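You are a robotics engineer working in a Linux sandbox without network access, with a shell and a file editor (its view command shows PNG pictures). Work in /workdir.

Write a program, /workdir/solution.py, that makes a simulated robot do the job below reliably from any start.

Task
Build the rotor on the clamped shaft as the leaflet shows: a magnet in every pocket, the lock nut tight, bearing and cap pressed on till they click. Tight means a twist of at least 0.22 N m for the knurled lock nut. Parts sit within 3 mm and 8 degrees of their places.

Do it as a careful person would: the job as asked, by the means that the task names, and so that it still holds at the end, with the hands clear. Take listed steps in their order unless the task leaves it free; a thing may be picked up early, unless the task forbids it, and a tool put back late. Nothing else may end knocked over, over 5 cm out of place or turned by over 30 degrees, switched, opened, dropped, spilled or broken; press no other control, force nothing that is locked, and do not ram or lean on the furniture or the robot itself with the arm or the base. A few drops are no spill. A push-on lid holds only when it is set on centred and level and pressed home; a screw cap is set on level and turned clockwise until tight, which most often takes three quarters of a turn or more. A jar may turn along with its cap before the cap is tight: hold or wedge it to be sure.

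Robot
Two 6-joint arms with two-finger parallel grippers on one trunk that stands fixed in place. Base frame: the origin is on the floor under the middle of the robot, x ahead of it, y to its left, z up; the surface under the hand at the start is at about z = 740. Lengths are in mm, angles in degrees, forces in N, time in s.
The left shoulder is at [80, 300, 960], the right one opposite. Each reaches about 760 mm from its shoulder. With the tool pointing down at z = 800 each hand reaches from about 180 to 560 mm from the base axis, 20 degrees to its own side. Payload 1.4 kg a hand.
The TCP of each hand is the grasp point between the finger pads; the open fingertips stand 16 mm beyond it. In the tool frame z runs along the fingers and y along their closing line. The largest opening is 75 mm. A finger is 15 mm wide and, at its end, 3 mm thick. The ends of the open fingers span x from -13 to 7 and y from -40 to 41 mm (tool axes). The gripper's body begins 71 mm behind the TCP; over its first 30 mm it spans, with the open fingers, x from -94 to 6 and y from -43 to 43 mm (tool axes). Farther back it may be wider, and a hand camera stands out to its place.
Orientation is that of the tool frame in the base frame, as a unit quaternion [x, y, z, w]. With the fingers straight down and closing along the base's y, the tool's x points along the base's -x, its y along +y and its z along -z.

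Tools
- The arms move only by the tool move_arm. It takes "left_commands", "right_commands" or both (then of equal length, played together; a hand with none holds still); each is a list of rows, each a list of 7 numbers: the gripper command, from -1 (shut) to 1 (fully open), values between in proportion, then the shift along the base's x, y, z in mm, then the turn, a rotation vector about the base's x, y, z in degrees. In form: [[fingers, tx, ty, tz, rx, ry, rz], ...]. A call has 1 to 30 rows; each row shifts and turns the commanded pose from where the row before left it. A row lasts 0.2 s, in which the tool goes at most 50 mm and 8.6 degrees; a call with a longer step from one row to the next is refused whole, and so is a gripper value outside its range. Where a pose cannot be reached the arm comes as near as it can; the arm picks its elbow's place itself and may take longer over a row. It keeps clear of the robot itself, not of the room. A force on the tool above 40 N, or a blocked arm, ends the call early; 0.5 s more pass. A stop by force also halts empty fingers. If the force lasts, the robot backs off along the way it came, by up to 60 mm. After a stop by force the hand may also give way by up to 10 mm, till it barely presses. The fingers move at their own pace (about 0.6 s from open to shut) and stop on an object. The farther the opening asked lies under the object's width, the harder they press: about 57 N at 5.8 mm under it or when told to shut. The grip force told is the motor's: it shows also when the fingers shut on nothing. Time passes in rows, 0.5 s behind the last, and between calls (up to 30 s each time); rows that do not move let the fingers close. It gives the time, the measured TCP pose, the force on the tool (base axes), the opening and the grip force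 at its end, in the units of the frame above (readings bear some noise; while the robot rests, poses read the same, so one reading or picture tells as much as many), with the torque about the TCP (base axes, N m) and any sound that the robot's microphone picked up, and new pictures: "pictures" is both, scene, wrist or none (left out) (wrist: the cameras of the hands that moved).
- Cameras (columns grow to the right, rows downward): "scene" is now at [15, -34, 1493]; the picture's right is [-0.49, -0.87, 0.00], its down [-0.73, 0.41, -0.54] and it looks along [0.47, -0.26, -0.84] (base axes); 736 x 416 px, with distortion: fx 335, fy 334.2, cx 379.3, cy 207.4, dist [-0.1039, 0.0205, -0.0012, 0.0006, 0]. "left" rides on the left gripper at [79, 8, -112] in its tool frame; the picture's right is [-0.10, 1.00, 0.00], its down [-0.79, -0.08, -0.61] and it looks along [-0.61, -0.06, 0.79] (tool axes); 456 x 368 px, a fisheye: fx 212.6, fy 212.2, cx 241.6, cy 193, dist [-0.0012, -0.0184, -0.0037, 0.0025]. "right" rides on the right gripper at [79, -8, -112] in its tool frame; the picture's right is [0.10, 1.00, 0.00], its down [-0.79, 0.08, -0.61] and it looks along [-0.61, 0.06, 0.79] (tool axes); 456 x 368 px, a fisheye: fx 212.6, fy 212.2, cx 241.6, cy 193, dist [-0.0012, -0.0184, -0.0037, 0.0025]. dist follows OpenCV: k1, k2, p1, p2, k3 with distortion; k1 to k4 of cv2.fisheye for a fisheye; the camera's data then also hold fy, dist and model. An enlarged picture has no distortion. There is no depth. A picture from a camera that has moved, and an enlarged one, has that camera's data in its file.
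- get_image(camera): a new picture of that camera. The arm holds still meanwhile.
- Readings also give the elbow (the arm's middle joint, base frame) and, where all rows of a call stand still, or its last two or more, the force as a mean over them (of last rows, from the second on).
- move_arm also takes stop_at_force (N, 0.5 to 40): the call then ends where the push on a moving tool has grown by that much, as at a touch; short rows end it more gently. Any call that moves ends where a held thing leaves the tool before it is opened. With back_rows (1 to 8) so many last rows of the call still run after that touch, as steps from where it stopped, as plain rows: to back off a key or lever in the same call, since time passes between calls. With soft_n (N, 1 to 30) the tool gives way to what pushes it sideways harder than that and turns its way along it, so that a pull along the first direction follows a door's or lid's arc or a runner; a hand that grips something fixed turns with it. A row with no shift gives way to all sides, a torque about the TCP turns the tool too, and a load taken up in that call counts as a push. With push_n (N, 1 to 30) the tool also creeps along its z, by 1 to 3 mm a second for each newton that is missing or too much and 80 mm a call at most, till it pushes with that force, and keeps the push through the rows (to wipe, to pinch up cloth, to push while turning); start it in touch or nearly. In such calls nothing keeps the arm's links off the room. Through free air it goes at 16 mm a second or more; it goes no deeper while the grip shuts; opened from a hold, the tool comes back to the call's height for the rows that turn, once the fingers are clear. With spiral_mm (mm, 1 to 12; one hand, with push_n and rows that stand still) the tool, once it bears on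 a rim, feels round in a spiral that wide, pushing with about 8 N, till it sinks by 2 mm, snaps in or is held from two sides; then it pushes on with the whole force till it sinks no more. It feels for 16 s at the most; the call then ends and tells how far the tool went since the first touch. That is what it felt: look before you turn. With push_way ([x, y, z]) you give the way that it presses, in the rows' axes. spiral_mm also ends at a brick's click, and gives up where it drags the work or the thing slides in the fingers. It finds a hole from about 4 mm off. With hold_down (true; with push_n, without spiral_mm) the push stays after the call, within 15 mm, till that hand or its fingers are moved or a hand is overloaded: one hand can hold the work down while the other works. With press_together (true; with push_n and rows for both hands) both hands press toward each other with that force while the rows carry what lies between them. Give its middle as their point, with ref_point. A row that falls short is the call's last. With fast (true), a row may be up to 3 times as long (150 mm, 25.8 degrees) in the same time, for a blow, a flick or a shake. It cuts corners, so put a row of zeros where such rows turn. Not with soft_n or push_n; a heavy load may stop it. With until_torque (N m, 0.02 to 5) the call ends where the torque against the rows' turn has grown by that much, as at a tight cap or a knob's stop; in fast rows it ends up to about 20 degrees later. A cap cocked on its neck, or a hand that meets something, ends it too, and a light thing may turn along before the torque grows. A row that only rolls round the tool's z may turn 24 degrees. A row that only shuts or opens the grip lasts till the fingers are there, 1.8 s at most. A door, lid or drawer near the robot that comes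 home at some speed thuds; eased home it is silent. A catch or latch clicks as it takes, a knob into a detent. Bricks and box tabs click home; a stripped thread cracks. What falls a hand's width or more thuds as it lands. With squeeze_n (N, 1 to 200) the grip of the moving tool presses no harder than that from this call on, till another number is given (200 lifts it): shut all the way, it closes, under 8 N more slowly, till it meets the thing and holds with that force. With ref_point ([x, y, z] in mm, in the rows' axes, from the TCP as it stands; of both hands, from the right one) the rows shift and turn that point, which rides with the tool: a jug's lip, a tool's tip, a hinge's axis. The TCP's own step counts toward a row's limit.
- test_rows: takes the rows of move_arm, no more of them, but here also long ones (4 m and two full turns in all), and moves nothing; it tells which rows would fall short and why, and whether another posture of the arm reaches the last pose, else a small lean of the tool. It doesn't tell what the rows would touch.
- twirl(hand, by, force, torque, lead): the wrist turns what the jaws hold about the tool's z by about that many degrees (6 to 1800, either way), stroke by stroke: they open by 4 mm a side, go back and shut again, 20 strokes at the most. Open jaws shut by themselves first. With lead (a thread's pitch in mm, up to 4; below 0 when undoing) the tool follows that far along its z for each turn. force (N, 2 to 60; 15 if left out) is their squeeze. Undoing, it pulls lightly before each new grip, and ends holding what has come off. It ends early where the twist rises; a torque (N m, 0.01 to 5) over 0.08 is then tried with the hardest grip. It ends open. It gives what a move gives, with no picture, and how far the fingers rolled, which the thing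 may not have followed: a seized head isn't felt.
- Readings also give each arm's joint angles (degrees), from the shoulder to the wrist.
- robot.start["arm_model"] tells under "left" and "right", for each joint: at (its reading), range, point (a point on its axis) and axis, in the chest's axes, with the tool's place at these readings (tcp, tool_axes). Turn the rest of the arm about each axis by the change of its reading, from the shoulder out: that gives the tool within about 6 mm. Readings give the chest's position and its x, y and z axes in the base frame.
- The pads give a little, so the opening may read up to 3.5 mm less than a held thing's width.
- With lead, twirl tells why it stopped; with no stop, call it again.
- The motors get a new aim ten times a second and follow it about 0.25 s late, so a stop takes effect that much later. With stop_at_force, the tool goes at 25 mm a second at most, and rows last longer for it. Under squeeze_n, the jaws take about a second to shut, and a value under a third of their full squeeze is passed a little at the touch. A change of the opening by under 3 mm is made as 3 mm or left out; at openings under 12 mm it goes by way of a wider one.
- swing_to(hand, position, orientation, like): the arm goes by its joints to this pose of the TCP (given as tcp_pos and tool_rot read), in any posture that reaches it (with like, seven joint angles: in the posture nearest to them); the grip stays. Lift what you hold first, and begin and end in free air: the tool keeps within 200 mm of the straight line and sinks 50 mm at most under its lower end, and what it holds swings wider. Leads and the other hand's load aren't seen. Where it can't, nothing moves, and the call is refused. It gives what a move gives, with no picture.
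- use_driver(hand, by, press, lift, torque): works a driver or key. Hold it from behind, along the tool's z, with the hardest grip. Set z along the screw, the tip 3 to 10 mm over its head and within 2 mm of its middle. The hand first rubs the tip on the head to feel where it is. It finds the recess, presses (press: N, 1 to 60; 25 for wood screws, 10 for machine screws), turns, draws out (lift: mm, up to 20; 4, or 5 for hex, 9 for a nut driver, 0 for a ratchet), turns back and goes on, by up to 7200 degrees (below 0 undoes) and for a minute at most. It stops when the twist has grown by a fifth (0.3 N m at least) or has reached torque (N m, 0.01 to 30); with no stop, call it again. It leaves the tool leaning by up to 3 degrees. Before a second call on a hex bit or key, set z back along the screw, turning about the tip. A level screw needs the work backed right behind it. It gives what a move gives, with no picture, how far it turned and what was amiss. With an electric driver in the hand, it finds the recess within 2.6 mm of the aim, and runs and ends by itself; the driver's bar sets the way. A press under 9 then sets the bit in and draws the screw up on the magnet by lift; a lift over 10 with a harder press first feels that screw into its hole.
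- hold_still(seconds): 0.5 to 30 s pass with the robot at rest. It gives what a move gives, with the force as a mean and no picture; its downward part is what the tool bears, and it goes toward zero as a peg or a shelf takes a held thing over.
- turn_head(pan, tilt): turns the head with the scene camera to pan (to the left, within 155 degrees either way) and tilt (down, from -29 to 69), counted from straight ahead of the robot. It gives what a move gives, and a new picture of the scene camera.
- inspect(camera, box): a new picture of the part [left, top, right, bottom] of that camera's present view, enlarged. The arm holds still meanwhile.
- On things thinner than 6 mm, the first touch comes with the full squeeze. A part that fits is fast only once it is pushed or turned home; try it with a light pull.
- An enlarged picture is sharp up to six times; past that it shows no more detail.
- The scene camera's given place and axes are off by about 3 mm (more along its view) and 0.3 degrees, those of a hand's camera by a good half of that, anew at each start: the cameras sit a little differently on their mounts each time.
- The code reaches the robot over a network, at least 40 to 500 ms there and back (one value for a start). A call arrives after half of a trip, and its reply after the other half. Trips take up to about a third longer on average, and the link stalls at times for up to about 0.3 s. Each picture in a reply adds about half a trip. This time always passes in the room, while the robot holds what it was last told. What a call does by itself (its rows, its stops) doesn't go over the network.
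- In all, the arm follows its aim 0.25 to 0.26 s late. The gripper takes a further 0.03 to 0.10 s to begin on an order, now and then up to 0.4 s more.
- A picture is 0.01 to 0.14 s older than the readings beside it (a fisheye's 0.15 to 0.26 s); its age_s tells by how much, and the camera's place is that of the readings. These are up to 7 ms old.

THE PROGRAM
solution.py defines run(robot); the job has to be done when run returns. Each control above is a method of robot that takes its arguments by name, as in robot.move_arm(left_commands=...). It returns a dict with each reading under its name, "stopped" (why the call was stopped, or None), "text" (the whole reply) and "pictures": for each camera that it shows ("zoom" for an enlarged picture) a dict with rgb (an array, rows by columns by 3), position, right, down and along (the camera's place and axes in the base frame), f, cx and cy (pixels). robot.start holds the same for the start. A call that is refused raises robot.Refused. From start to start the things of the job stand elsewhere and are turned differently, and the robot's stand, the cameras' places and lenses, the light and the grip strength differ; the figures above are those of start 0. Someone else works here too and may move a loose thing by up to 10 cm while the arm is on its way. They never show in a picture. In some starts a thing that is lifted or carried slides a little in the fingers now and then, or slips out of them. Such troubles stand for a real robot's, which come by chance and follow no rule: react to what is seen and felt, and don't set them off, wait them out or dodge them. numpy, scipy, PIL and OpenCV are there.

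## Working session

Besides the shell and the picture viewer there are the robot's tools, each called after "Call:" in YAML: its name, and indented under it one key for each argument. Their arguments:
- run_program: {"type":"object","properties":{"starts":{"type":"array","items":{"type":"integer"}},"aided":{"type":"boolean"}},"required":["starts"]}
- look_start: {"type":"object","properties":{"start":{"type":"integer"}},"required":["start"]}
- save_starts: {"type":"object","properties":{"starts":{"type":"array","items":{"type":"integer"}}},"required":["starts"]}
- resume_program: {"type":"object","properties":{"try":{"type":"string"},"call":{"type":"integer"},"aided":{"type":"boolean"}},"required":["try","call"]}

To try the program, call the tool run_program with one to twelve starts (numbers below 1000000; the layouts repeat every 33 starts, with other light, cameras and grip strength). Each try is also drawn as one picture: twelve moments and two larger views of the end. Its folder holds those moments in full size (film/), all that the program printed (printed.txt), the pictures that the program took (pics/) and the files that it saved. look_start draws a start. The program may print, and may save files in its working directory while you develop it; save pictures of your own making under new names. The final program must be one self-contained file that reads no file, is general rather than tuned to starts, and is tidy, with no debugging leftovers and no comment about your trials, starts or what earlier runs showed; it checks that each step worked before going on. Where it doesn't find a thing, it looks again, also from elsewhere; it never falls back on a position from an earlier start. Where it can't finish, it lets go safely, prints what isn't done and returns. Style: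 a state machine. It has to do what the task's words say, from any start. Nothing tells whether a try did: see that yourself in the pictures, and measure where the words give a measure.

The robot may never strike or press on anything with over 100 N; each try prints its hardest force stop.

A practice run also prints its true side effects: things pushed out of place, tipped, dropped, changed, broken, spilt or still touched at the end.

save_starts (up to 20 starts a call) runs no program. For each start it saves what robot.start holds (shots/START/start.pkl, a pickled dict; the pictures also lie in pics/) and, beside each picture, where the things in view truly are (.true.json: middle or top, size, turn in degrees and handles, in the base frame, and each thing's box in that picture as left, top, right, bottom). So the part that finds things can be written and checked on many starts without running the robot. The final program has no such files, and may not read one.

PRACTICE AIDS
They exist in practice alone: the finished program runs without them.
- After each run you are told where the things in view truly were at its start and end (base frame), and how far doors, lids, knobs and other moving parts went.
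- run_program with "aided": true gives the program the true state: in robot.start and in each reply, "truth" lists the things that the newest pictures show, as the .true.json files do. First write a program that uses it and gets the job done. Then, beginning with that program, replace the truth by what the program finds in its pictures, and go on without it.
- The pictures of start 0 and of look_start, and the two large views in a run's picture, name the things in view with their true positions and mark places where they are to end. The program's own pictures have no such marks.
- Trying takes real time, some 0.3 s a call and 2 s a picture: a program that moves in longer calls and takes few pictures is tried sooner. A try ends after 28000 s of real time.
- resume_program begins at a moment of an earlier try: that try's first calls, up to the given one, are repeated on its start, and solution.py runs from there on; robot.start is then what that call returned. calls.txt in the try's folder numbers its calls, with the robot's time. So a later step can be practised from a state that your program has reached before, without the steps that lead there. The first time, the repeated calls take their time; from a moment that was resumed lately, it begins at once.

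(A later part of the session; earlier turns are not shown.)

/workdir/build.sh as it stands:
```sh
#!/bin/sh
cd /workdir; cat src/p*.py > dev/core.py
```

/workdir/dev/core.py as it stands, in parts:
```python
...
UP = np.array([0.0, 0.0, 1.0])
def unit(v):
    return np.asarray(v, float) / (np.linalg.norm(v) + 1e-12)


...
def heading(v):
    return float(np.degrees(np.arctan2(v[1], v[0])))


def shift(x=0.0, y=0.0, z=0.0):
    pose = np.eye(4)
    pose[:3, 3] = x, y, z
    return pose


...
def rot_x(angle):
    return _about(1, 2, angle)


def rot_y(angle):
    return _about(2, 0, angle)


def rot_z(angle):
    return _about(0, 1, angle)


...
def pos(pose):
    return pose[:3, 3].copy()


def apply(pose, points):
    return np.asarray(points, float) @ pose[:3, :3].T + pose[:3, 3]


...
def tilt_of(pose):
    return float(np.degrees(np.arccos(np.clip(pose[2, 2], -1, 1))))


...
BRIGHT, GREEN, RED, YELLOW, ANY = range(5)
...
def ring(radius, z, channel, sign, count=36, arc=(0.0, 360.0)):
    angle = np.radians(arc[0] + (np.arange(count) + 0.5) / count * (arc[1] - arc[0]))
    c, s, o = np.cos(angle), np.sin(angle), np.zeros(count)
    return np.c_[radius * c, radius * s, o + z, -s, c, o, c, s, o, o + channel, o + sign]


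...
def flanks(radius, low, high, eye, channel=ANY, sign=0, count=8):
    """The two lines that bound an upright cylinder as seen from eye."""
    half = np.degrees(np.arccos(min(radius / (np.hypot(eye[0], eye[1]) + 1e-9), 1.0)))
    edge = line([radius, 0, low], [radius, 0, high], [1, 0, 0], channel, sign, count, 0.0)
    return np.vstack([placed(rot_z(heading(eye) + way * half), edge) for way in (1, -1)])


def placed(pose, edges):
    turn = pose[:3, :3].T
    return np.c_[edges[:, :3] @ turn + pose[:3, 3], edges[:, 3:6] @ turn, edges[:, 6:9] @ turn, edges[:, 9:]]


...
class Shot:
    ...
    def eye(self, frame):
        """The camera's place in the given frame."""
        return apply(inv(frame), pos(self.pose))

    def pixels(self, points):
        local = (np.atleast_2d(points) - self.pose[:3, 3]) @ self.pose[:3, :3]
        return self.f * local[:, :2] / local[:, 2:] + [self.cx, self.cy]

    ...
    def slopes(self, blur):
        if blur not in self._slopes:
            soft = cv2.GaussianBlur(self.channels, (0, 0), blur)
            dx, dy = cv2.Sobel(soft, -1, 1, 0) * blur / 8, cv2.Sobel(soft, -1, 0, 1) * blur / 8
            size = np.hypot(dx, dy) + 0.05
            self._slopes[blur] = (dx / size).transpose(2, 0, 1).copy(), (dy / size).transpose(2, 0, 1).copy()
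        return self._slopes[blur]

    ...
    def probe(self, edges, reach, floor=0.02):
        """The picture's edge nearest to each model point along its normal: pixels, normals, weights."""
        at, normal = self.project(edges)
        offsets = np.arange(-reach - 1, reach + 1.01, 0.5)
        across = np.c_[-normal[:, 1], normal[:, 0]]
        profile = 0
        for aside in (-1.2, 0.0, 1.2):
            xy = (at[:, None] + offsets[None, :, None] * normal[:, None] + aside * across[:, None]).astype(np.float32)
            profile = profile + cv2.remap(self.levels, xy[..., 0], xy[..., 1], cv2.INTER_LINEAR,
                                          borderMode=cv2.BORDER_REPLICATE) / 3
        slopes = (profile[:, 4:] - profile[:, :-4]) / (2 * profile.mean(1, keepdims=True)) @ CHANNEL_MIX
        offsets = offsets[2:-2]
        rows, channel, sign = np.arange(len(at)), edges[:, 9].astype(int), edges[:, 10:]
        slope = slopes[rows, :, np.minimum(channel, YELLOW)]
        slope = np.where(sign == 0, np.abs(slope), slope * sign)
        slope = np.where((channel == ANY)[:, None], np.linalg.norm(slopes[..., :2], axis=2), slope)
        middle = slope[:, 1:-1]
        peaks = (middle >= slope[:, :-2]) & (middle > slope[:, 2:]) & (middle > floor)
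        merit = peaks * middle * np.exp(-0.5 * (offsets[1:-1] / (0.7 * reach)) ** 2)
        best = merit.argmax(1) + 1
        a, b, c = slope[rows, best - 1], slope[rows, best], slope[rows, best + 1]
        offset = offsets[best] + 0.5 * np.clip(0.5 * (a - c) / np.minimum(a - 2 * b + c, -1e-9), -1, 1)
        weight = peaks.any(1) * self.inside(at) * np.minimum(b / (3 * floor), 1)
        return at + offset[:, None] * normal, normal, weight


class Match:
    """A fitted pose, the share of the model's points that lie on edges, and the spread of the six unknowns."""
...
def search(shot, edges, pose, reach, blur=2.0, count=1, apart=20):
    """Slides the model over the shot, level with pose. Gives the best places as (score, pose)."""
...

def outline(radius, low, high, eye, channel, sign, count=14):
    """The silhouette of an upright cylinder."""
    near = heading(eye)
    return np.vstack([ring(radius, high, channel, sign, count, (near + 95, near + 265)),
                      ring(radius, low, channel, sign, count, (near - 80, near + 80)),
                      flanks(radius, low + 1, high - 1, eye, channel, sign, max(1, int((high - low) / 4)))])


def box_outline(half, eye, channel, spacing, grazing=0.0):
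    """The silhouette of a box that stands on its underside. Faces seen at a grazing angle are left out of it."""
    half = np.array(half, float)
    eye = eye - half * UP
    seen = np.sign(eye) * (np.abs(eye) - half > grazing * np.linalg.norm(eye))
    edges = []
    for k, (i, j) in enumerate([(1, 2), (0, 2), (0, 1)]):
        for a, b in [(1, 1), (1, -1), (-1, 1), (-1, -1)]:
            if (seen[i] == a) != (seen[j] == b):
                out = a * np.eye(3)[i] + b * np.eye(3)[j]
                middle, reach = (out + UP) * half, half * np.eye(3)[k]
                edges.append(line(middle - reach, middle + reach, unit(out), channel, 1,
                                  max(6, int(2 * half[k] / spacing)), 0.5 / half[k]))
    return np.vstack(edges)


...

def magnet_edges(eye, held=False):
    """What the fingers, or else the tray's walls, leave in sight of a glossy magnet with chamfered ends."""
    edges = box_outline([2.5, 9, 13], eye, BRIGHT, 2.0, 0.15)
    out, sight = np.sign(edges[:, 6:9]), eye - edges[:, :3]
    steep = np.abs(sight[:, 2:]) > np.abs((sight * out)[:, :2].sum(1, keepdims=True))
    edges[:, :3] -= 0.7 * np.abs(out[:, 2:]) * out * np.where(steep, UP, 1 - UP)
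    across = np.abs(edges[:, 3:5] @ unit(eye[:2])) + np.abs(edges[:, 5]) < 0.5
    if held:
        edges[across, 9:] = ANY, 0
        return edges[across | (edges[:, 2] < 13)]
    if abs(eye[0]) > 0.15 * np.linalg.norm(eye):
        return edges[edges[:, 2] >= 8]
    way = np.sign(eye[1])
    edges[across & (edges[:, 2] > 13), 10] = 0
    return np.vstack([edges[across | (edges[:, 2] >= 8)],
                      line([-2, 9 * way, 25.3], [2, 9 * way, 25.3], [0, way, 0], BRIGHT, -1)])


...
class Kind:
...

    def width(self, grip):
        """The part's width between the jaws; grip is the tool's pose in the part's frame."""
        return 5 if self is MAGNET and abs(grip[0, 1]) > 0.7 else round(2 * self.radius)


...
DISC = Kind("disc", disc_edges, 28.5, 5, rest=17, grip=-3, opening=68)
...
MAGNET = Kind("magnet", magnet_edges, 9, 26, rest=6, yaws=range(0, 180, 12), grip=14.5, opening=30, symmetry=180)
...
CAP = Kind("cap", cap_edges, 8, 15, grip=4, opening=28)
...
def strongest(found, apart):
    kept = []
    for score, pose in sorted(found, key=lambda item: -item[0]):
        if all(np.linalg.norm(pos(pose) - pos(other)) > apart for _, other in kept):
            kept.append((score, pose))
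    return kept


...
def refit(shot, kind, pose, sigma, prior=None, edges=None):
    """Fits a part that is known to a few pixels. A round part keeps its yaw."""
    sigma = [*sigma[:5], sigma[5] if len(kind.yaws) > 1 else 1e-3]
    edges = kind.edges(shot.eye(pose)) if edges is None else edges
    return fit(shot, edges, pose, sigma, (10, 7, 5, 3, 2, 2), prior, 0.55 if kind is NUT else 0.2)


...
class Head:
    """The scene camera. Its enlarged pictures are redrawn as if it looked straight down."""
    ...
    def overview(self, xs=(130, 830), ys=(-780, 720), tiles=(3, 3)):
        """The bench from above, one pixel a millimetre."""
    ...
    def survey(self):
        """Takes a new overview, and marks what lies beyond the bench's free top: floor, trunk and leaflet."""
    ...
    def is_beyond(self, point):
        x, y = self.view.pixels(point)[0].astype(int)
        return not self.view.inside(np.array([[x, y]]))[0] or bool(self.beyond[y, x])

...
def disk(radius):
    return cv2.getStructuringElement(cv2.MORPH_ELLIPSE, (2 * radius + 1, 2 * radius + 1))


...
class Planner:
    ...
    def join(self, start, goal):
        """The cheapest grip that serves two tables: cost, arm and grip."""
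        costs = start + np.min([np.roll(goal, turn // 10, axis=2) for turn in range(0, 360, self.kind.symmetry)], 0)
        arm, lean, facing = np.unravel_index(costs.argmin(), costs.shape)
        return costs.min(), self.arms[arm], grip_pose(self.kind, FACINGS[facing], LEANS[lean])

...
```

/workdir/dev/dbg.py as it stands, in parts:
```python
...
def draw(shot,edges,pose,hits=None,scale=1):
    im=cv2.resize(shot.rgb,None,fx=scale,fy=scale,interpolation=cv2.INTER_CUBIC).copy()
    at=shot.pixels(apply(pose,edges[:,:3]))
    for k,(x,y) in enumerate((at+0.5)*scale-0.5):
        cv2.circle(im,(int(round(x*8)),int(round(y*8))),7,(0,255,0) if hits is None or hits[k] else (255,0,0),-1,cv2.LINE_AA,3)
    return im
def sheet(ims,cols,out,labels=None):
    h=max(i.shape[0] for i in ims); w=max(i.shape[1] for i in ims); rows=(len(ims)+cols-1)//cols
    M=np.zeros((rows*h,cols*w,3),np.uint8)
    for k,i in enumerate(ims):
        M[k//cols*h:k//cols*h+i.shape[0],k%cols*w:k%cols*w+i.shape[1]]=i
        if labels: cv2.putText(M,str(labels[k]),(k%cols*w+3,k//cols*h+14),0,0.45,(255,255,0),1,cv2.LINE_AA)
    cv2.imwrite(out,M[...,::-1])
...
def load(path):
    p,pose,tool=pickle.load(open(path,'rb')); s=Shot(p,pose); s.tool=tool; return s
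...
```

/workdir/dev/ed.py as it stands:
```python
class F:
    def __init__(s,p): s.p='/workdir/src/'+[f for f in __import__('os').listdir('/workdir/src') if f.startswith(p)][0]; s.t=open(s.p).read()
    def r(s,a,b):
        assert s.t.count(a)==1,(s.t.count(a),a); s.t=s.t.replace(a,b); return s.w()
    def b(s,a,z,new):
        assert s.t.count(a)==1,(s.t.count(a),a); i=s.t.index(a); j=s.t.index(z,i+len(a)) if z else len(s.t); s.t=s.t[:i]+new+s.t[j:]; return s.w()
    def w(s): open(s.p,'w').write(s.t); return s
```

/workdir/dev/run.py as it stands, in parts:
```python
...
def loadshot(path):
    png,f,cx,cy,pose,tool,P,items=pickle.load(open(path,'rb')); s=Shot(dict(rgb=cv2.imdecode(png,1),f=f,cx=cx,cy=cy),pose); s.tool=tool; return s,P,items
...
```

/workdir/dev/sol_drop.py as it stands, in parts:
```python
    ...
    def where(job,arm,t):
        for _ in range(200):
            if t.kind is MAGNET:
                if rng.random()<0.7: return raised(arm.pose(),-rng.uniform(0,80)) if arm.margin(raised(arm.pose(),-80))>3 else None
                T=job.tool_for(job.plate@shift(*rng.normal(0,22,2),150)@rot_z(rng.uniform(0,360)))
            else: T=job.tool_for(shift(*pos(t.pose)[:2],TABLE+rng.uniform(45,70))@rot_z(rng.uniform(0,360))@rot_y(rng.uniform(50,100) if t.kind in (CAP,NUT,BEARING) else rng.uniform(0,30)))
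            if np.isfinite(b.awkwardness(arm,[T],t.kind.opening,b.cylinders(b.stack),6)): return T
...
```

Call:
run_program:
  starts: [1,6,8,9]
  aided: true

```text
start 1: the program ran to its end; ended at 643 s after 331 calls; force stops 0; side effects: none; picture: runs/051_start1/film.png
truly, at the start (base frame, mm): balance disc middle [495.0, -304.0, 759.0], turned -88.0 degrees; rotor core middle [244.0, -306.0, 753.0], turned -48.0 degrees; magnet block middle [397.0, 166.0, 759.0], turned -82.0 degrees; magnet block middle [403.0, 120.0, 759.0], turned -82.0 degrees; magnet block middle [409.0, 75.0, 759.0], turned -82.0 degrees; magnet block middle [415.0, 29.0, 759.0], turned -82.0 degrees; magnet block middle [451.0, 173.0, 759.0], turned -82.0 degrees; magnet block middle [457.0, 127.0, 759.0], turned -82.0 degrees; balance disc middle [498.0, -399.0, 759.0], turned -88.0 degrees; rotor core middle [365.0, -306.0, 757.0], turned -72.0 degrees; magnet block middle [463.0, 82.0, 759.0], turned -82.0 degrees; magnet block middle [469.0, 36.0, 759.0], turned -82.0 degrees; magnet block middle [506.0, 180.0, 759.0], turned -82.0 degrees; magnet block middle [512.0, 135.0, 759.0], turned -82.0 degrees; magnet block middle [518.0, 89.0, 759.0], turned -82.0 degrees; magnet block middle [524.0, 44.0, 759.0], turned -82.0 degrees
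truly, at the end (base frame, mm): balance disc middle [494.0, -306.0, 759.0], turned -21.0 degrees; rotor core middle [244.0, -306.0, 753.0], turned -48.0 degrees; magnet block middle [397.0, 166.0, 759.0], turned -82.0 degrees; magnet block middle [439.0, 122.0, 753.0], turned -82.0 degrees; magnet block middle [409.0, 75.0, 759.0], turned -83.0 degrees; magnet block middle [325.0, 19.0, 742.0], turned -84.0 degrees; magnet block middle [451.0, 173.0, 759.0], turned -82.0 degrees; magnet block middle [495.0, 131.0, 754.0], turned -83.0 degrees; balance disc middle [496.0, -403.0, 761.0], turned 155.0 degrees; rotor core middle [365.0, -306.0, 757.0], turned -73.0 degrees; magnet block middle [463.0, 82.0, 759.0], turned -83.0 degrees; magnet block middle [471.0, 25.0, 759.0], turned -82.0 degrees; magnet block middle [506.0, 180.0, 759.0], turned -83.0 degrees; magnet block middle [573.0, 112.0, 742.0], turned -61.0 degrees; magnet block middle [518.0, 89.0, 759.0], turned -83.0 degrees; magnet block middle [535.0, -75.0, 749.0], turned -57.0 degrees

start 6: the program ran to its end; ended at 573 s after 322 calls; force stops 0; side effects: none; picture: runs/051_start6/film.png
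truly, at the start (base frame, mm): balance disc middle [533.0, -291.0, 759.0], turned -86.0 degrees; rotor core middle [593.0, 0.0, 753.0], turned 39.0 degrees; magnet block middle [359.0, 220.0, 759.0], turned -72.0 degrees; magnet block middle [373.0, 176.0, 759.0], turned -72.0 degrees; magnet block middle [387.0, 133.0, 759.0], turned -72.0 degrees; magnet block middle [402.0, 89.0, 759.0], turned -72.0 degrees; magnet block middle [411.0, 237.0, 759.0], turned -72.0 degrees; magnet block middle [425.0, 194.0, 759.0], turned -72.0 degrees; balance disc middle [541.0, -386.0, 759.0], turned -86.0 degrees; rotor core middle [340.0, -483.0, 753.0], turned 100.0 degrees; magnet block middle [439.0, 150.0, 759.0], turned -72.0 degrees; magnet block middle [454.0, 106.0, 759.0], turned -72.0 degrees; magnet block middle [463.0, 254.0, 759.0], turned -72.0 degrees; magnet block middle [477.0, 211.0, 759.0], turned -72.0 degrees; magnet block middle [492.0, 167.0, 759.0], turned -72.0 degrees; magnet block middle [506.0, 123.0, 759.0], turned -72.0 degrees
truly, at the end (base frame, mm): balance disc middle [516.0, -320.0, 755.0], turned -31.0 degrees; rotor core middle [593.0, 0.0, 753.0], turned 39.0 degrees; magnet block middle [391.0, 230.0, 748.0], turned -74.0 degrees; magnet block middle [373.0, 177.0, 759.0], turned -73.0 degrees; magnet block middle [343.0, 109.0, 742.0], turned -76.0 degrees; magnet block middle [400.0, 90.0, 759.0], turned -73.0 degrees; magnet block middle [447.0, 220.0, 748.0], turned -162.0 degrees; magnet block middle [426.0, 194.0, 759.0], turned -73.0 degrees; balance disc middle [538.0, -390.0, 761.0], turned -82.0 degrees; rotor core middle [340.0, -483.0, 753.0], turned 100.0 degrees; magnet block middle [443.0, 139.0, 759.0], turned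 -73.0 degrees; magnet block middle [453.0, 106.0, 759.0], turned -73.0 degrees; magnet block middle [386.0, 235.0, 753.0], turned -155.0 degrees; magnet block middle [478.0, 210.0, 759.0], turned -73.0 degrees; magnet block middle [566.0, 187.0, 742.0], turned -77.0 degrees; magnet block middle [505.0, 122.0, 759.0], turned -73.0 degrees

start 8: the program crashed; ended at 389 s after 192 calls; force stops 0; side effects: ro nut is still touched; picture: runs/051_start8/film.png
truly, at the start (base frame, mm): balance disc middle [577.0, -179.0, 759.0], turned -65.0 degrees; rotor core middle [381.0, -16.0, 753.0], turned -140.0 degrees; magnet block middle [391.0, 274.0, 759.0], turned -113.0 degrees; magnet block middle [373.0, 231.0, 759.0], turned -113.0 degrees; magnet block middle [355.0, 189.0, 759.0], turned -113.0 degrees; magnet block middle [337.0, 147.0, 759.0], turned -113.0 degrees; magnet block middle [442.0, 252.0, 759.0], turned -113.0 degrees; magnet block middle [424.0, 210.0, 759.0], turned -113.0 degrees; balance disc middle [617.0, -266.0, 759.0], turned -65.0 degrees; rotor core middle [363.0, -200.0, 753.0], turned -23.0 degrees; magnet block middle [406.0, 167.0, 759.0], turned -113.0 degrees; magnet block middle [388.0, 125.0, 759.0], turned -113.0 degrees; magnet block middle [492.0, 230.0, 759.0], turned -113.0 degrees; magnet block middle [474.0, 188.0, 759.0], turned -113.0 degrees; magnet block middle [456.0, 146.0, 759.0], turned -113.0 degrees; magnet block middle [438.0, 104.0, 759.0], turned -113.0 degrees
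truly, at the end (base frame, mm): balance disc middle [577.0, -179.0, 759.0], turned -65.0 degrees; rotor core middle [381.0, -16.0, 753.0], turned -140.0 degrees; magnet block middle [391.0, 274.0, 759.0], turned -113.0 degrees; magnet block middle [391.0, 218.0, 748.0], turned -113.0 degrees; magnet block middle [355.0, 189.0, 759.0], turned -113.0 degrees; magnet block middle [243.0, 186.0, 742.0], turned -113.0 degrees; magnet block middle [442.0, 252.0, 759.0], turned -113.0 degrees; magnet block middle [420.0, 211.0, 764.0], turned -113.0 degrees; balance disc middle [617.0, -266.0, 759.0], turned -65.0 degrees; rotor core middle [363.0, -200.0, 753.0], turned -23.0 degrees; magnet block middle [405.0, 168.0, 759.0], turned -113.0 degrees; magnet block middle [369.0, 152.0, 748.0], turned 27.0 degrees; magnet block middle [493.0, 232.0, 759.0], turned -113.0 degrees; magnet block middle [517.0, 178.0, 742.0], turned 108.0 degrees; magnet block middle [456.0, 146.0, 759.0], turned -113.0 degrees; magnet block middle [371.0, 177.0, 753.0], turned 67.0 degrees
Traceback (most recent call last):
  File "/workdir/dev/scatter.py", line 13, in scatter
    if T is not None: job.come_over(arm,T)
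                      ~~~~~~~~~~~~~^^^^^^^
  File "/workdir/dev/core.py", line 1187, in come_over
    arm.move(*arm.route(arm.pose(), column[0]), *column, tool, speed=200.0, rest=1)
    ~~~~~~~~^^^^^^^^^^^^^^^^^^^^^^^^^^^^^^^^^^^^^^^^^^^^^^^^^^^^^^^^^^^^^^^^^^^^^^^
  File "/workdir/dev/core.py", line 756, in move
    return self.drive(commands, **options)
           ~~~~~~~~~~^^^^^^^^^^^^^^^^^^^^^
  File "/workdir/dev/core.py", line 745, in drive
    raise Setback("the %s arm fell short" % self.name)
core.Setback: the right arm fell short

During handling of the above exception, another exception occurred:

Traceback (most recent call last):
  File "solution.py", line 13, in run
    scatter(job,note,[t for t in b.things if t.kind is MAGNET][rng.integers(2)::2]+[t for k in (CAP,BEARING,NUT,DISC) for t in b.things if t.kind is k],rng,where)
    ~~~~~~~^^^^^^^^^^^^^^^^^^^^^^^^^^^^^^^^^^^^^^^^^^^^^^^^^^^^^^^^^^^^^^^^^^^^^^^^^^^^^^^^^^^^^^^^^^^^^^^^^^^^^^^^^^^^^^^^^^^^^^^^^^^^^^^^^^^^^^^^^^^^^^^^^^^^^^^
  File "/workdir/dev/scatter.py", line 17, in scatter
    job.arm.relax(); job.arm.set_jaws(min(75,job.arm.width+8)); job.withdraw(); job.held=None
    ~~~~~~~~~~~~~^^
  File "/workdir/dev/core.py", line 788, in relax
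    self.move(self.pose())
    ~~~~~~~~~^^^^^^^^^^^^^
  File "/workdir/dev/core.py", line 756, in move
    return self.drive(commands, **options)
           ~~~~~~~~~~^^^^^^^^^^^^^^^^^^^^^
  File "/workdir/dev/core.py", line 745, in drive
    raise Setback("the %s arm fell short" % self.name)
core.Setback: the right arm fell short

start 9: the program ran to its end; ended at 580 s after 324 calls; force stops 0; side effects: none; picture: runs/051_start9/film.png
truly, at the start (base frame, mm): balance disc middle [490.0, -131.0, 759.0], turned -90.0 degrees; rotor core middle [637.0, -189.0, 753.0], turned -101.0 degrees; magnet block middle [412.0, 356.0, 759.0], turned -67.0 degrees; magnet block middle [430.0, 314.0, 759.0], turned -67.0 degrees; magnet block middle [448.0, 271.0, 759.0], turned -67.0 degrees; magnet block middle [466.0, 229.0, 759.0], turned -67.0 degrees; magnet block middle [463.0, 378.0, 759.0], turned -67.0 degrees; magnet block middle [481.0, 335.0, 759.0], turned -67.0 degrees; balance disc middle [490.0, -226.0, 759.0], turned -90.0 degrees; rotor core middle [620.0, -86.0, 753.0], turned -32.0 degrees; magnet block middle [499.0, 293.0, 759.0], turned -67.0 degrees; magnet block middle [516.0, 250.0, 759.0], turned -67.0 degrees; magnet block middle [514.0, 399.0, 759.0], turned -67.0 degrees; magnet block middle [532.0, 356.0, 759.0], turned -67.0 degrees; magnet block middle [549.0, 314.0, 759.0], turned -67.0 degrees; magnet block middle [567.0, 272.0, 759.0], turned -67.0 degrees
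truly, at the end (base frame, mm): balance disc middle [489.0, -130.0, 759.0], turned -170.0 degrees; rotor core middle [637.0, -189.0, 753.0], turned -101.0 degrees; magnet block middle [321.0, 345.0, 742.0], turned 93.0 degrees; magnet block middle [429.0, 313.0, 759.0], turned -67.0 degrees; magnet block middle [475.0, 284.0, 748.0], turned -84.0 degrees; magnet block middle [465.0, 229.0, 759.0], turned -67.0 degrees; magnet block middle [431.0, 375.0, 748.0], turned 104.0 degrees; magnet block middle [480.0, 335.0, 759.0], turned -67.0 degrees; balance disc middle [490.0, -226.0, 759.0], turned -90.0 degrees; rotor core middle [620.0, -86.0, 753.0], turned -32.0 degrees; magnet block middle [518.0, 301.0, 748.0], turned -67.0 degrees; magnet block middle [516.0, 250.0, 759.0], turned -67.0 degrees; magnet block middle [391.0, 442.0, 742.0], turned -120.0 degrees; magnet block middle [531.0, 356.0, 759.0], turned -67.0 degrees; magnet block middle [463.0, 282.0, 756.0], turned -53.0 degrees; magnet block middle [567.0, 272.0, 759.0], turned -67.0 degrees
```

```bash
cd /workdir; grep -h ERR runs/051_start*/notes.txt | cut -c1-130; tail -3 runs/051_start8/log.txt | cut -c1-520; python3 - <<'E'
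import sys,glob; sys.path.insert(0,'dev')
from run import *
ims=[];lab=[]
for d in sorted(glob.glob('runs/051_start[169]')):
    TT=pickle.load(open(d+'/truth.pk','rb'))[0]
    for k,t in enumerate(TT):
        fs=glob.glob(d+'/sh/*_H%d.pk'%k)+sorted(glob.glob(d+'/sh/*_V%d_*.pk'%k))
        if fs and 'block' not in t['name'] and t['tilt']>3:
            for f in fs:
                s,P,it=loadshot(f); h,w=s.rgb.shape[:2]; c=int(h*0.4); ims.append(cv2.resize(s.rgb[h//2-c:h//2+c,w//2-c:w//2+c],(170,170),interpolation=cv2.INTER_AREA)); lab.append(d[-1]+' '+it[0]+' %d %d'%(t['centre'][2],t['tilt']))
print(len(ims)); sheet(ims,9,'/tmp/m.png',lab)
E
```

```text
180 ERR ped in row 8 (right hand): the held thing left the tool; the commanded pose is now the measured one 
191 ERR drive     raise Setback("the %s arm fell short" % self.name) core.Setback: the right arm fell short 
219 ERR  is in the way of the %s hand" % self.name) core.Setback: something is in the way of the right hand 
190 t382 move_ r n7 g-1.00 [-4.2, 0.9, 142.8, 0.1, -0.2, -0.0]  p[274.1, -269.0, 942.6] F[0.3, 0.9, -1.8] T[0.0, -0.08, -0.04] w30.1 
191 t387 move_ r n26 g-1.00 [-12.1, 26.3, -152.4, -56.4, 43.5, 85.9]  p[260.3, -241.6, 852.9] F[0.0, 0.3, -0.4] T[0.02, 0.02, -0.01] w30.1 {'right hand out of reach, approached as far as the arm can': "row 23 (row 23: the arm would meet the robot's body; short by 18.0 mm and 0.0 degrees)"}
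192 t388 move_ r n1 g-1.00 [-2.9, -4.1, -3.7, -0.2, 0.7, -0.3]  p[260.3, -241.6, 852.9] F[0.1, 0.5, 0.7] T[0.0, -0.01, -0.03] w30.1 {'right hand out of reach, approached as far as the arm can': "row 1 (row 1: the arm would meet the robot's body; short by 6.0 mm and 1.0 degrees)"}
9
```

View /tmp/m.png

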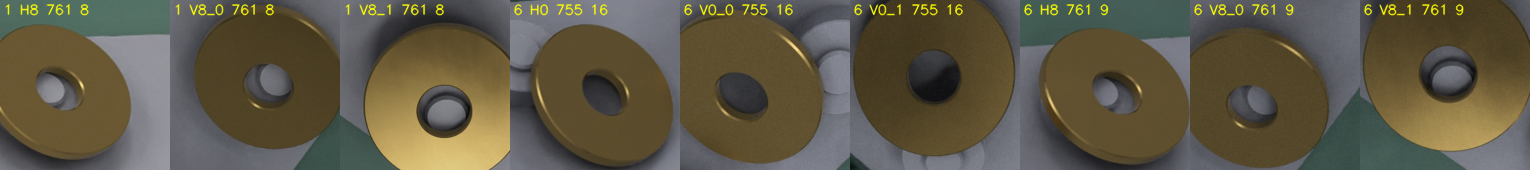

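```bash
cd /workdir; python3 - <<'E'
import sys,glob; sys.path.insert(0,'dev')
from run import *
import re
ims=[];lab=[]
for d in sorted(glob.glob('runs/051_start[169]')+glob.glob('runs/049_start[016]')):
    s,_,_=loadshot(glob.glob(d+'/sh/*overview.pk')[0])
    for l in open(d+'/notes.txt'):
        m=re.match(r'\d+ stock (nut|cap|bearing) \S+ (\S+) \[(\S+) (\S+)',l)
        if m and float(m[2])>0.55:
            x,y=s.pixels([float(m[3]),float(m[4]),745])[0].astype(int); ims.append(cv2.getRectSubPix(s.rgb,(160,160),(float(x),float(y)))); lab.append(d[5:8]+d[-1]+m[1])
print(len(ims)); sheet(ims,9,'/tmp/m.png',lab)
E
```

```text
17
```

View /tmp/m.png

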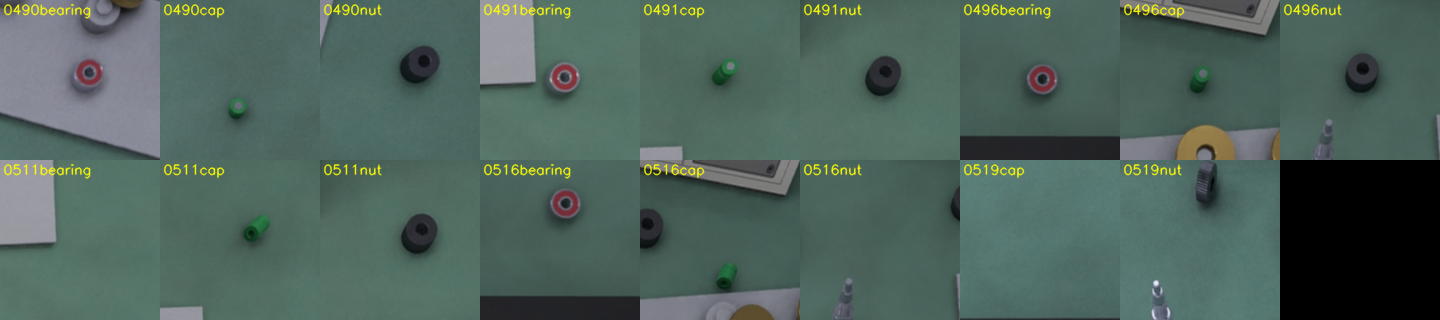

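```bash
cd /workdir/dev; python3 - <<'E'
from ed import F
f=F('p3')
f.b('def outline(radius','def box_outline','''def outline(radius, low, high, eye, channel, sign, count=14):
    """The silhouette of an upright cylinder."""
    near = heading(eye)
    top = ring(radius, high, channel, sign, count, (near + 95, near + 265))
    bottom = ring(radius, low, channel, sign, count, (near - 80, near + 80))
    top[:, 8], bottom[:, 8] = 1, -1
    return np.vstack([top, bottom,
                      flanks(radius, low + 1, high - 1, eye, channel, sign, max(1, int((high - low) / 4)))])


''')
f.b('def magnet_edges','    across =','''def magnet_outline(eye, grazing=0.0):
    """The silhouette of a magnet, whose ends are chamfered."""
    edges = box_outline([2.5, 9, 13], eye, BRIGHT, 2.0, grazing)
    out, sight = np.sign(edges[:, 6:9]), eye - edges[:, :3]
    steep = np.abs(sight[:, 2:]) > np.abs((sight * out)[:, :2].sum(1, keepdims=True))
    edges[:, :3] -= 0.7 * np.abs(out[:, 2:]) * out * np.where(steep, UP, 1 - UP)
    return edges


def magnet_edges(eye, held=False):
    """What the fingers, or else the tray's walls, leave in sight of a glossy magnet that stands."""
    edges = magnet_outline(eye, 0.15)
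''')
f.r('''    def width(self, grip):''','''    def middle(self, pose):
        return apply(pose, [0, 0, self.height / 2])

    def flipped(self, pose):
        return pose @ shift(z=self.height) @ rot_x(180)

    def corners(self, pose):
        rim = ring(self.radius, 0, ANY, 0, 16)[:, :3]
        if self is MAGNET:
            rim = np.array([[x, y, 0] for x in (-2.5, 2.5) for y in (-9, 9)])
        return apply(pose, np.vstack([rim, rim + self.height * UP]))

    def width(self, grip):''')
f.t=f.t.rstrip()+'''


def stances(kind):
    """Turns of a part that cover the ways in which it can come to rest."""
    if kind is MAGNET:
        square = [np.eye(4), rot_x(90), rot_y(90)]
        slanted = [turn for angle in (30, 60) for turn in (rot_x(angle), rot_y(angle), rot_x(angle) @ rot_y(90))]
        return [rot_z(yaw) @ turn for yaw in range(0, 360, 15) for turn in slanted + square * (yaw < 180)]
    tilts = [(0, 360), (14, 45), (28, 30), (90, 20)] + [(180, 360)] * (kind is CAP)
    return [rot_z(way) @ rot_y(tilt) @ rot_z(yaw)
            for tilt, step in tilts for way in range(0, 360, step) for yaw in kind.yaws]


def fallen_edges(kind, eye):
    """A part's edges as seen from any side. Only the cap looks different from below."""
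    if kind is MAGNET:
        return magnet_outline(eye)
    turn = np.eye(4) if eye[2] > kind.height / 2 else kind.flipped(np.eye(4))
    edges = kind.edges(apply(turn, eye))
    if kind is CAP:
        end = ring(4, 15, BRIGHT, -1, 16) if eye[2] > kind.height / 2 else ring(3.2, 15, BRIGHT, 1, 16)
        edges = np.vstack([edges[edges[:, 2] < 15], end])
    return placed(turn, edges)


def find_fallen(shots, kind, middle, reach):
    """Finds a part that lies anyhow near a point. Further shots check and refine the best poses of the first."""
    def slid(shot, pose, reach):
        scale = shot.scale(middle)
        return search(shot, fallen_edges(kind, shot.eye(pose)), pose, reach * scale, max(1.5, 0.45 * scale))[0]

    found = [slid(shots[0], shift(*middle) @ turn @ shift(z=-kind.height / 2), reach) for turn in stances(kind)]
    matches = []
    for _, pose in sorted(found, key=lambda item: -item[0])[:14]:
        shares, sigma = [], [5, 5, 5, 8, 8, 8]
        for shot in shots:
            prior = pose = slid(shot, pose, 12)[1] if shares else pose
            for _ in range(2):
                match = refit(shot, kind, pose, sigma, prior, fallen_edges(kind, shot.eye(pose)))
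                pose = match.pose
            shares, sigma = shares + [match.share], [3, 3, 3, 1, 1, 1]
        matches.append(Match(pose, np.mean(shares), None))
        matches[-1].shares = shares
    return max(matches, key=lambda match: match.share)


'''
f.w()
E
cd ..; ./build.sh; cat > dev/t_fall.py <<'E'
import sys,glob,time; sys.path.insert(0,'/workdir/dev')
from run import *
ims=[];lab=[];rng=np.random.default_rng(0)
for d in sorted(glob.glob('runs/051_start[169]')):
    TT=pickle.load(open(d+'/truth.pk','rb'))[0]
    for k,t in enumerate(TT):
        H=[loadshot(f)[0] for f in glob.glob(d+'/sh/*_H%d.pk'%k)]; V=[loadshot(f)[0] for f in sorted(glob.glob(d+'/sh/*_V%d_*.pk'%k))]
        if not V or t['tilt']<3: continue
        kind=MAGNET if 'block' in t['name'] else DISC; c=np.array(t['centre'],float); g=np.r_[c[:2]+rng.normal(0,3,2),750]
        t0=time.time(); h=find_fallen(H,kind,g,10); t1=time.time(); m=find_fallen(V,kind,g,14)
        tl=lambda P:min(tilt_of(P),180-tilt_of(P))
        print(d[-1],k,'z%d tilt%d'%(c[2],min(t['tilt'],180-t['tilt'])),'| head %.2f %.0f'%(h.share,tl(h.pose)),'| hand',np.round(m.shares,2),'%.0f nz%.2f'%(tl(m.pose),abs(m.pose[2,0])),(kind.middle(m.pose)-c).round(0),'%.1fs'%(time.time()-t1))
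        s=V[-1]; ims.append(cv2.resize(draw(s,fallen_edges(kind,s.eye(m.pose)),m.pose)[60:-60,60:-60],(200,200),interpolation=cv2.INTER_AREA)); lab.append(d[-1]+' %d'%k)
sheet(ims,7,'/tmp/m.png',lab)
E
python3 dev/t_fall.py
```

```text
1 3 z753 tilt66 | head 0.59 31 | hand [0.68 0.8 ] 63 nz0.85 [-4. 14. -6.] 2.3s
1 5 z742 tilt90 | head 0.68 87 | hand [0.89 0.57] 89 nz1.00 [-4. 11. -2.] 2.3s
1 7 z754 tilt62 | head 0.71 35 | hand [0.96 0.84] 61 nz0.88 [-4. 14. -4.] 2.0s
1 8 z761 tilt8 | head 0.72 7 | hand [0.91 0.93] 7 nz0.08 [-2.  6.  3.] 1.5s
1 11 z759 tilt63 | head 0.61 23 | hand [0.84 0.62] 59 nz0.05 [-3. 11. -2.] 2.2s
1 13 z742 tilt90 | head 0.82 90 | hand [0.64 0.98] 89 nz1.00 [-6. 12. -1.] 2.1s
1 15 z749 tilt90 | head 1.00 90 | hand [1. 1.] 90 nz0.00 [-1. 11.  1.] 2.1s
6 0 z755 tilt16 | head 0.76 15 | hand [0.87 0.87] 14 nz0.14 [-8. -5.  2.] 1.5s
6 2 z748 tilt90 | head 0.75 85 | hand [0.68 0.39] 89 nz0.51 [-10.  -2.   2.] 2.4s
6 4 z742 tilt90 | head 0.68 40 | hand [1.   0.66] 90 nz1.00 [-7.  1. -1.] 2.1s
6 6 z748 tilt90 | head 0.93 90 | hand [0.95 0.8 ] 89 nz1.00 [-7. -1. -1.] 2.1s
6 8 z761 tilt9 | head 0.67 8 | hand [0.96 0.76] 7 nz0.01 [-8. -6.  3.] 1.1s
6 12 z753 tilt90 | head 0.73 87 | hand [0.62 0.41] 90 nz0.84 [-4. -5. -2.] 2.1s
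6 14 z742 tilt90 | head 0.86 89 | hand [1.   0.88] 90 nz1.00 [-4. -1. -0.] 2.2s
9 2 z742 tilt90 | head 1.00 89 | hand [1. 1.] 89 nz1.00 [-4.  2.  1.] 2.5s
9 4 z748 tilt90 | head 0.96 12 | hand [0.75 0.5 ] 81 nz0.98 [-14.   3.   8.] 2.1s
9 6 z748 tilt90 | head 0.84 88 | hand [0.8  0.66] 89 nz1.00 [-3.  3.  1.] 2.9s
9 10 z748 tilt90 | head 0.84 64 | hand [1.   0.55] 89 nz1.00 [-2.  4.  2.] 2.9s
9 12 z742 tilt90 | head 0.86 88 | hand [1.   0.89] 89 nz1.00 [-3.  4.  0.] 2.9s
9 14 z756 tilt81 | head 0.93 12 | hand [0.7  0.46] 79 nz0.97 [-0.  5. -4.] 3.1s
```

View /tmp/m.png

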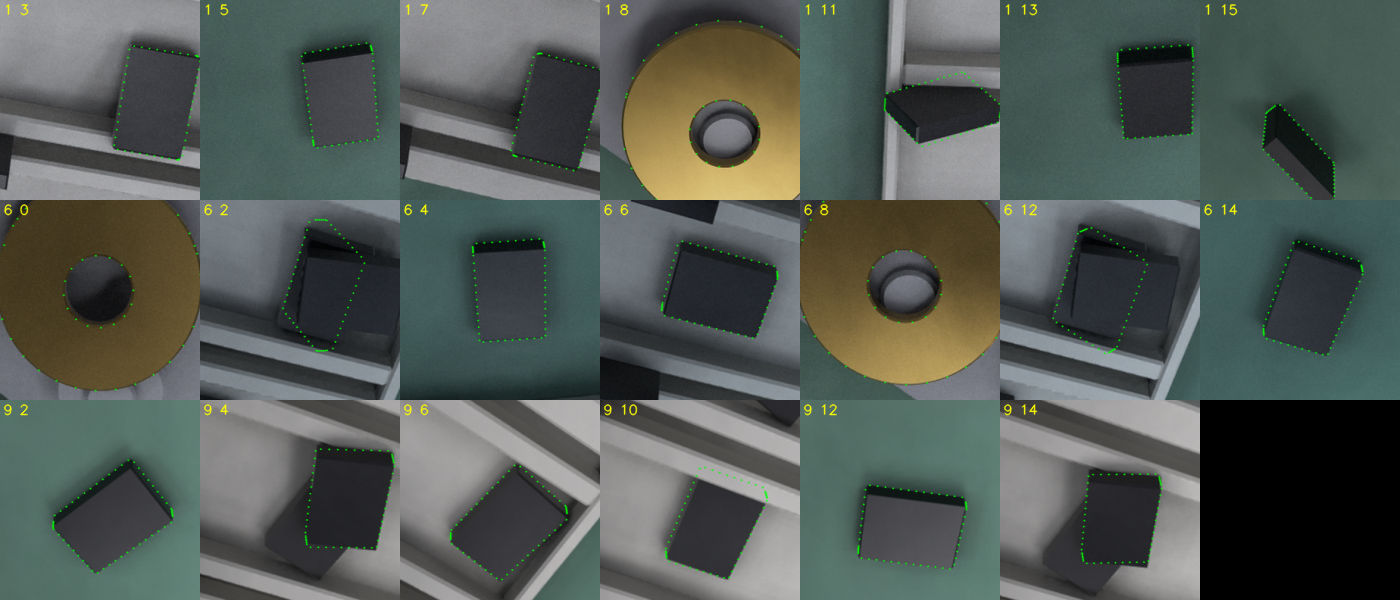

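```bash
cd /workdir/dev; python3 - <<'E'
from ed import F
f=F('p2')
f.r('''BRIGHT, GREEN, RED, YELLOW, ANY = range(5)
CHANNEL_MIX = np.float32([[0, 0, 0, 1], [-1.75, 2.5, -0.75, 0], [1.5, -1.5, 0, 0], [0.6, 0.6, -1.2, 0]]).T''',
'''BRIGHT, GREEN, RED, YELLOW, PALE, ANY = range(6)
CHANNEL_MIX = np.float32([[0, 0, 0, 1], [-1.75, 2.5, -0.75, 0], [1.5, -1.5, 0, 0], [0.6, 0.6, -1.2, 0],
                          [-0.7, 1, -0.3, 1]]).T''')
f.r('np.minimum(channel, YELLOW)','np.minimum(channel, PALE)')
f=F('p3')
f.r('def magnet_outline(eye, grazing=0.0):','def magnet_outline(eye, channel, grazing=0.0):').r('eye, BRIGHT, 2.0, grazing)','eye, channel, 2.0, grazing)').r('magnet_outline(eye, 0.15)','magnet_outline(eye, BRIGHT, 0.15)').r('return magnet_outline(eye)','return magnet_outline(eye, PALE)')
f.b('    matches = []\n    for _, pose in sorted(found',None,'''    matches = []
    for _, pose in sorted(found, key=lambda item: -item[0])[:14]:
        shares, weights, middles, sigma = [], [], [], [5, 5, 5, 8, 8, 8]
        for shot in shots:
            prior = pose = slid(shot, pose, 12)[1] if shares else pose
            for _ in range(2):
                match = refit(shot, kind, pose, sigma, prior, fallen_edges(kind, shot.eye(pose)))
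                pose = match.pose
            ray, sigma = unit(kind.middle(pose) - pos(shot.pose)), [3, 3, 3, 1, 1, 1]
            shares.append(match.share)
            weights.append(np.eye(3) - 0.92 * np.outer(ray, ray))
            middles.append(weights[-1] @ kind.middle(pose))
        pose = shift(*np.linalg.solve(sum(weights), sum(middles)) - kind.middle(pose)) @ pose
        matches.append(Match(pose, np.mean(shares), None))
        matches[-1].shares = shares
    return max(matches, key=lambda match: match.share)


''')
E
cd ..; ./build.sh; python3 dev/t_fall.py | cut -c1-75
```

```text
1 3 z753 tilt66 | head 0.86 59 | hand [0.71 0.82] 63 nz0.85 [-6. 12. -2.] 2
1 5 z742 tilt90 | head 0.80 88 | hand [0.88 0.64] 89 nz1.00 [-5. 11.  0.] 2
1 7 z754 tilt62 | head 0.54 59 | hand [0.98 0.82] 61 nz0.88 [-4. 13. -3.] 3
1 8 z761 tilt8 | head 0.72 7 | hand [0.91 0.93] 7 nz0.08 [-2.  7.  2.] 1.9s
1 11 z759 tilt63 | head 0.61 23 | hand [0.82 0.62] 59 nz0.06 [-4. 10.  0.] 
1 13 z742 tilt90 | head 0.98 89 | hand [0.39 0.89] 84 nz0.99 [-4. 12. -1.] 
1 15 z749 tilt90 | head 1.00 90 | hand [1. 1.] 90 nz0.00 [-0. 11.  1.] 2.7s
6 0 z755 tilt16 | head 0.76 15 | hand [0.87 0.87] 14 nz0.14 [-8. -5.  1.] 1
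6 2 z748 tilt90 | head 0.73 85 | hand [0.64 0.45] 88 nz0.99 [-14.   8.  13.
6 4 z742 tilt90 | head 0.84 88 | hand [1.   0.77] 90 nz1.00 [-8.  0. -0.] 2
6 6 z748 tilt90 | head 0.93 90 | hand [0.93 0.77] 89 nz1.00 [-7. -0. -2.] 2
6 8 z761 tilt9 | head 0.67 8 | hand [0.96 0.76] 7 nz0.01 [-8. -6.  3.] 1.2s
6 12 z753 tilt90 | head 0.62 25 | hand [0.64 0.43] 90 nz0.87 [-3. -5. -1.] 
6 14 z742 tilt90 | head 0.93 89 | hand [1.   0.88] 90 nz1.00 [-4. -2. -0.] 
9 2 z742 tilt90 | head 1.00 89 | hand [1. 1.] 89 nz1.00 [-4.  2.  2.] 2.4s
9 4 z748 tilt90 | head 0.93 12 | hand [0.75 0.54] 80 nz0.98 [-14.   1.   9.
9 6 z748 tilt90 | head 0.84 88 | hand [0.8  0.66] 89 nz1.00 [-3.  3.  1.] 2
9 10 z748 tilt90 | head 0.88 7 | hand [0.89 0.64] 89 nz1.00 [-2.  3.  4.] 3
9 12 z742 tilt90 | head 0.86 89 | hand [1.   0.93] 89 nz1.00 [-3.  2.  2.] 
9 14 z756 tilt81 | head 0.93 12 | hand [0.7  0.48] 79 nz0.98 [-2.  3.  0.] 
```

```bash
cd /workdir/dev; python3 - <<'E'
from ed import F
f=F('p2')
f.r('[-0.7, 1, -0.3, 1]]','[-1.4, 2, -0.6, 1]]')
f.r('''        slope = np.where((channel == ANY)''','''        slope = np.where((channel == PALE)[:, None], slopes[..., :2].max(2), slope)
        slope = np.where((channel == ANY)''')
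E
cd ..; ./build.sh; python3 dev/t_fall.py | cut -c1-75 | awk '{printf "%s%s",$0,(NR%2?"  ":"\n")}' | sed 's/| head[^|]*//g; s/| hand//g'; cat > dev/t_scan.py <<'E'
import sys,glob,time; sys.path.insert(0,'/workdir/dev')
from run import *
class R: pass
for d in sorted(glob.glob('runs/051_start[169]')+glob.glob('runs/049_start[016]')):
    view=loadshot(glob.glob(d+'/sh/*overview.pk')[0])[0]
    if os.path.exists(d+'/truth.pk'): TT=pickle.load(open(d+'/truth.pk','rb'))[0]
    else:
        TT=[]
        for f in glob.glob(d+'/sh/*TR.pk'):
            it=loadshot(f)[2]; TT.append(dict(name=it[1],centre=eval(it[2]),tilt=float(it[5])))
    h=Head(None); h.overview=lambda:view; h.survey(); t0=time.time()
    found=[]
    turns=[rot_z(y)@t for y in range(0,180,15) for t in (rot_y(90),rot_x(90))]
    for x in np.arange(220,830,175):
        for y in np.arange(-690,700,175):
            for turn in turns:
                P=shift(x,y,748)@turn@shift(z=-13); found+=search(view,fallen_edges(MAGNET,view.eye(P)),P,90,1.5,6,12)
    found=[(s-0.3*h.is_beyond(pos(P)),shift(*MAGNET.middle(P))) for s,P in found]
    found=strongest(sorted(found,key=lambda i:-i[0])[:1500],16)[:26]; out=[]
    for s,P in found:
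        dd=[np.linalg.norm(view.pixels(pos(P))-view.pixels(t['centre'])) for t in TT]; t=TT[np.argmin(dd)]
        out.append('%.0f%s'%(100*s,'?' if min(dd)>(22 if 'block' in t['name'] else 35) else t['name'][0] if 'block' not in t['name'] else 'F' if t['tilt']>3 else 's'))
    print(d[5:],sum('block' in t['name'] and t['tilt']>3 for t in TT),' '.join(out),'%.0fs'%(time.time()-t0))
E
python3 dev/t_scan.py
```

```text
1 3 z753 tilt66  [0.73 0.59] 75 nz0.97 [-5. 11. -4.] 3  1 5 z742 tilt90  [0.91 0.89] 90 nz1.00 [-5. 11.  0.] 2
1 7 z754 tilt62  [0.98 0.86] 61 nz0.88 [-4. 13. -3.] 2  1 8 z761 tilt8  [0.91 0.93] 7 nz0.08 [-2.  7.  2.] 1.9s
1 11 z759 tilt63  [0.82 0.64] 59 nz0.05 [-4. 10.  0.]   1 13 z742 tilt90  [0.59 0.73] 86 nz0.99 [-4. 11. -2.] 
1 15 z749 tilt90  [1. 1.] 90 nz0.00 [-0. 11.  1.] 2.7s  6 0 z755 tilt16  [0.87 0.87] 14 nz0.14 [-8. -5.  1.] 1
6 2 z748 tilt90  [0.66 0.59] 90 nz0.06 [-8. -3.  1.] 2  6 4 z742 tilt90  [1.   0.95] 90 nz1.00 [-8.  0. -1.] 2
6 6 z748 tilt90  [0.95 0.82] 89 nz1.00 [-7. -0. -2.] 3  6 8 z761 tilt9  [0.96 0.76] 7 nz0.01 [-8. -6.  3.] 1.7s
6 12 z753 tilt90  [0.7  0.46] 86 nz0.86 [-3. -5. -1.]   6 14 z742 tilt90  [0.98 0.61] 89 nz1.00 [-4. -2. -1.] 
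9 2 z742 tilt90  [1. 1.] 89 nz1.00 [-4.  2.  2.] 2.6s  9 4 z748 tilt90  [0.75 0.5 ] 81 nz0.98 [-14.   1.  10.
9 6 z748 tilt90  [0.8  0.66] 89 nz1.00 [-3.  3.  1.] 3  9 10 z748 tilt90  [0.89 0.62] 89 nz1.00 [-2.  3.  4.] 
9 12 z742 tilt90  [1.   0.95] 89 nz1.00 [-3.  2.  2.]   9 14 z756 tilt81  [0.7  0.46] 79 nz0.97 [-2.  3.  0.] 
049_start0 4 74F 71? 66F 64F 61s 61? 60s 59s 59s 59r 59s 58r 57s 57? 57F 57? 56? 55r 55r 54s 54? 52s 52? 52? 51? 51? 14s
049_start1 4 77F 74? 70? 69F 63F 61? 61s 61r 60s 60s 59s 59? 59? 59? 58s 58s 58? 57r 57s 57s 55r 54? 52? 52r 51? 51? 9s
049_start6 4 75F 73? 72F 65F 65? 64? 64s 62s 61s 61s 59s 59? 58? 58s 57s 57? 55s 54? 53r 53F 51r 51r 50r 50? 50? 50r 9s
051_start1 6 79F 76F 74? 70? 70F 69F 61s 60s 60? 59s 59? 58s 56s 56? 56? 56r 56s 55r 55? 55r 55? 54F 53? 52? 50r 50? 9s
051_start6 5 77F 76F 72? 71F 64? 60s 59s 58? 57? 57s 57? 56s 55? 55F 55s 55s 54s 53? 52? 52r 51r 50? 50r 49? 49F 49? 11s
051_start9 6 81F 80F 76? 74F 70F 66? 64s 63s 63s 62F 61s 60s 60? 59? 58s 58? 58? 57? 57? 55? 55r 55? 55? 55? 54? 53? 11s
```

```bash
cd /workdir; python3 - <<'E'
import sys,glob,time; sys.path.insert(0,'/workdir/dev')
from run import *
ims=[]
for d in ['runs/051_start6','runs/049_start0']:
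    view=loadshot(glob.glob(d+'/sh/*overview.pk')[0])[0]
    h=Head(None); h.overview=lambda:view; h.survey()
    pale=view.channels[...,PALE]
    soft=cv2.GaussianBlur(pale,(0,0),1.0)
    inner=cv2.morphologyEx(soft,cv2.MORPH_CLOSE,disk(3))
    hat=cv2.morphologyEx(soft,cv2.MORPH_CLOSE,disk(18))-inner
    im=view.rgb.copy(); im=np.clip(im*1.3,0,255).astype(np.uint8); im[hat>0.25]=(255,255,0); im[hat>0.45]=(255,0,0); im[h.beyond]//=3
    ims.append(im[60:,330:1380])
sheet([cv2.resize(i,None,fx=0.7,fy=0.7,interpolation=cv2.INTER_AREA) for i in ims],2,'/tmp/m.png')
E
```

```text
(no output)
```

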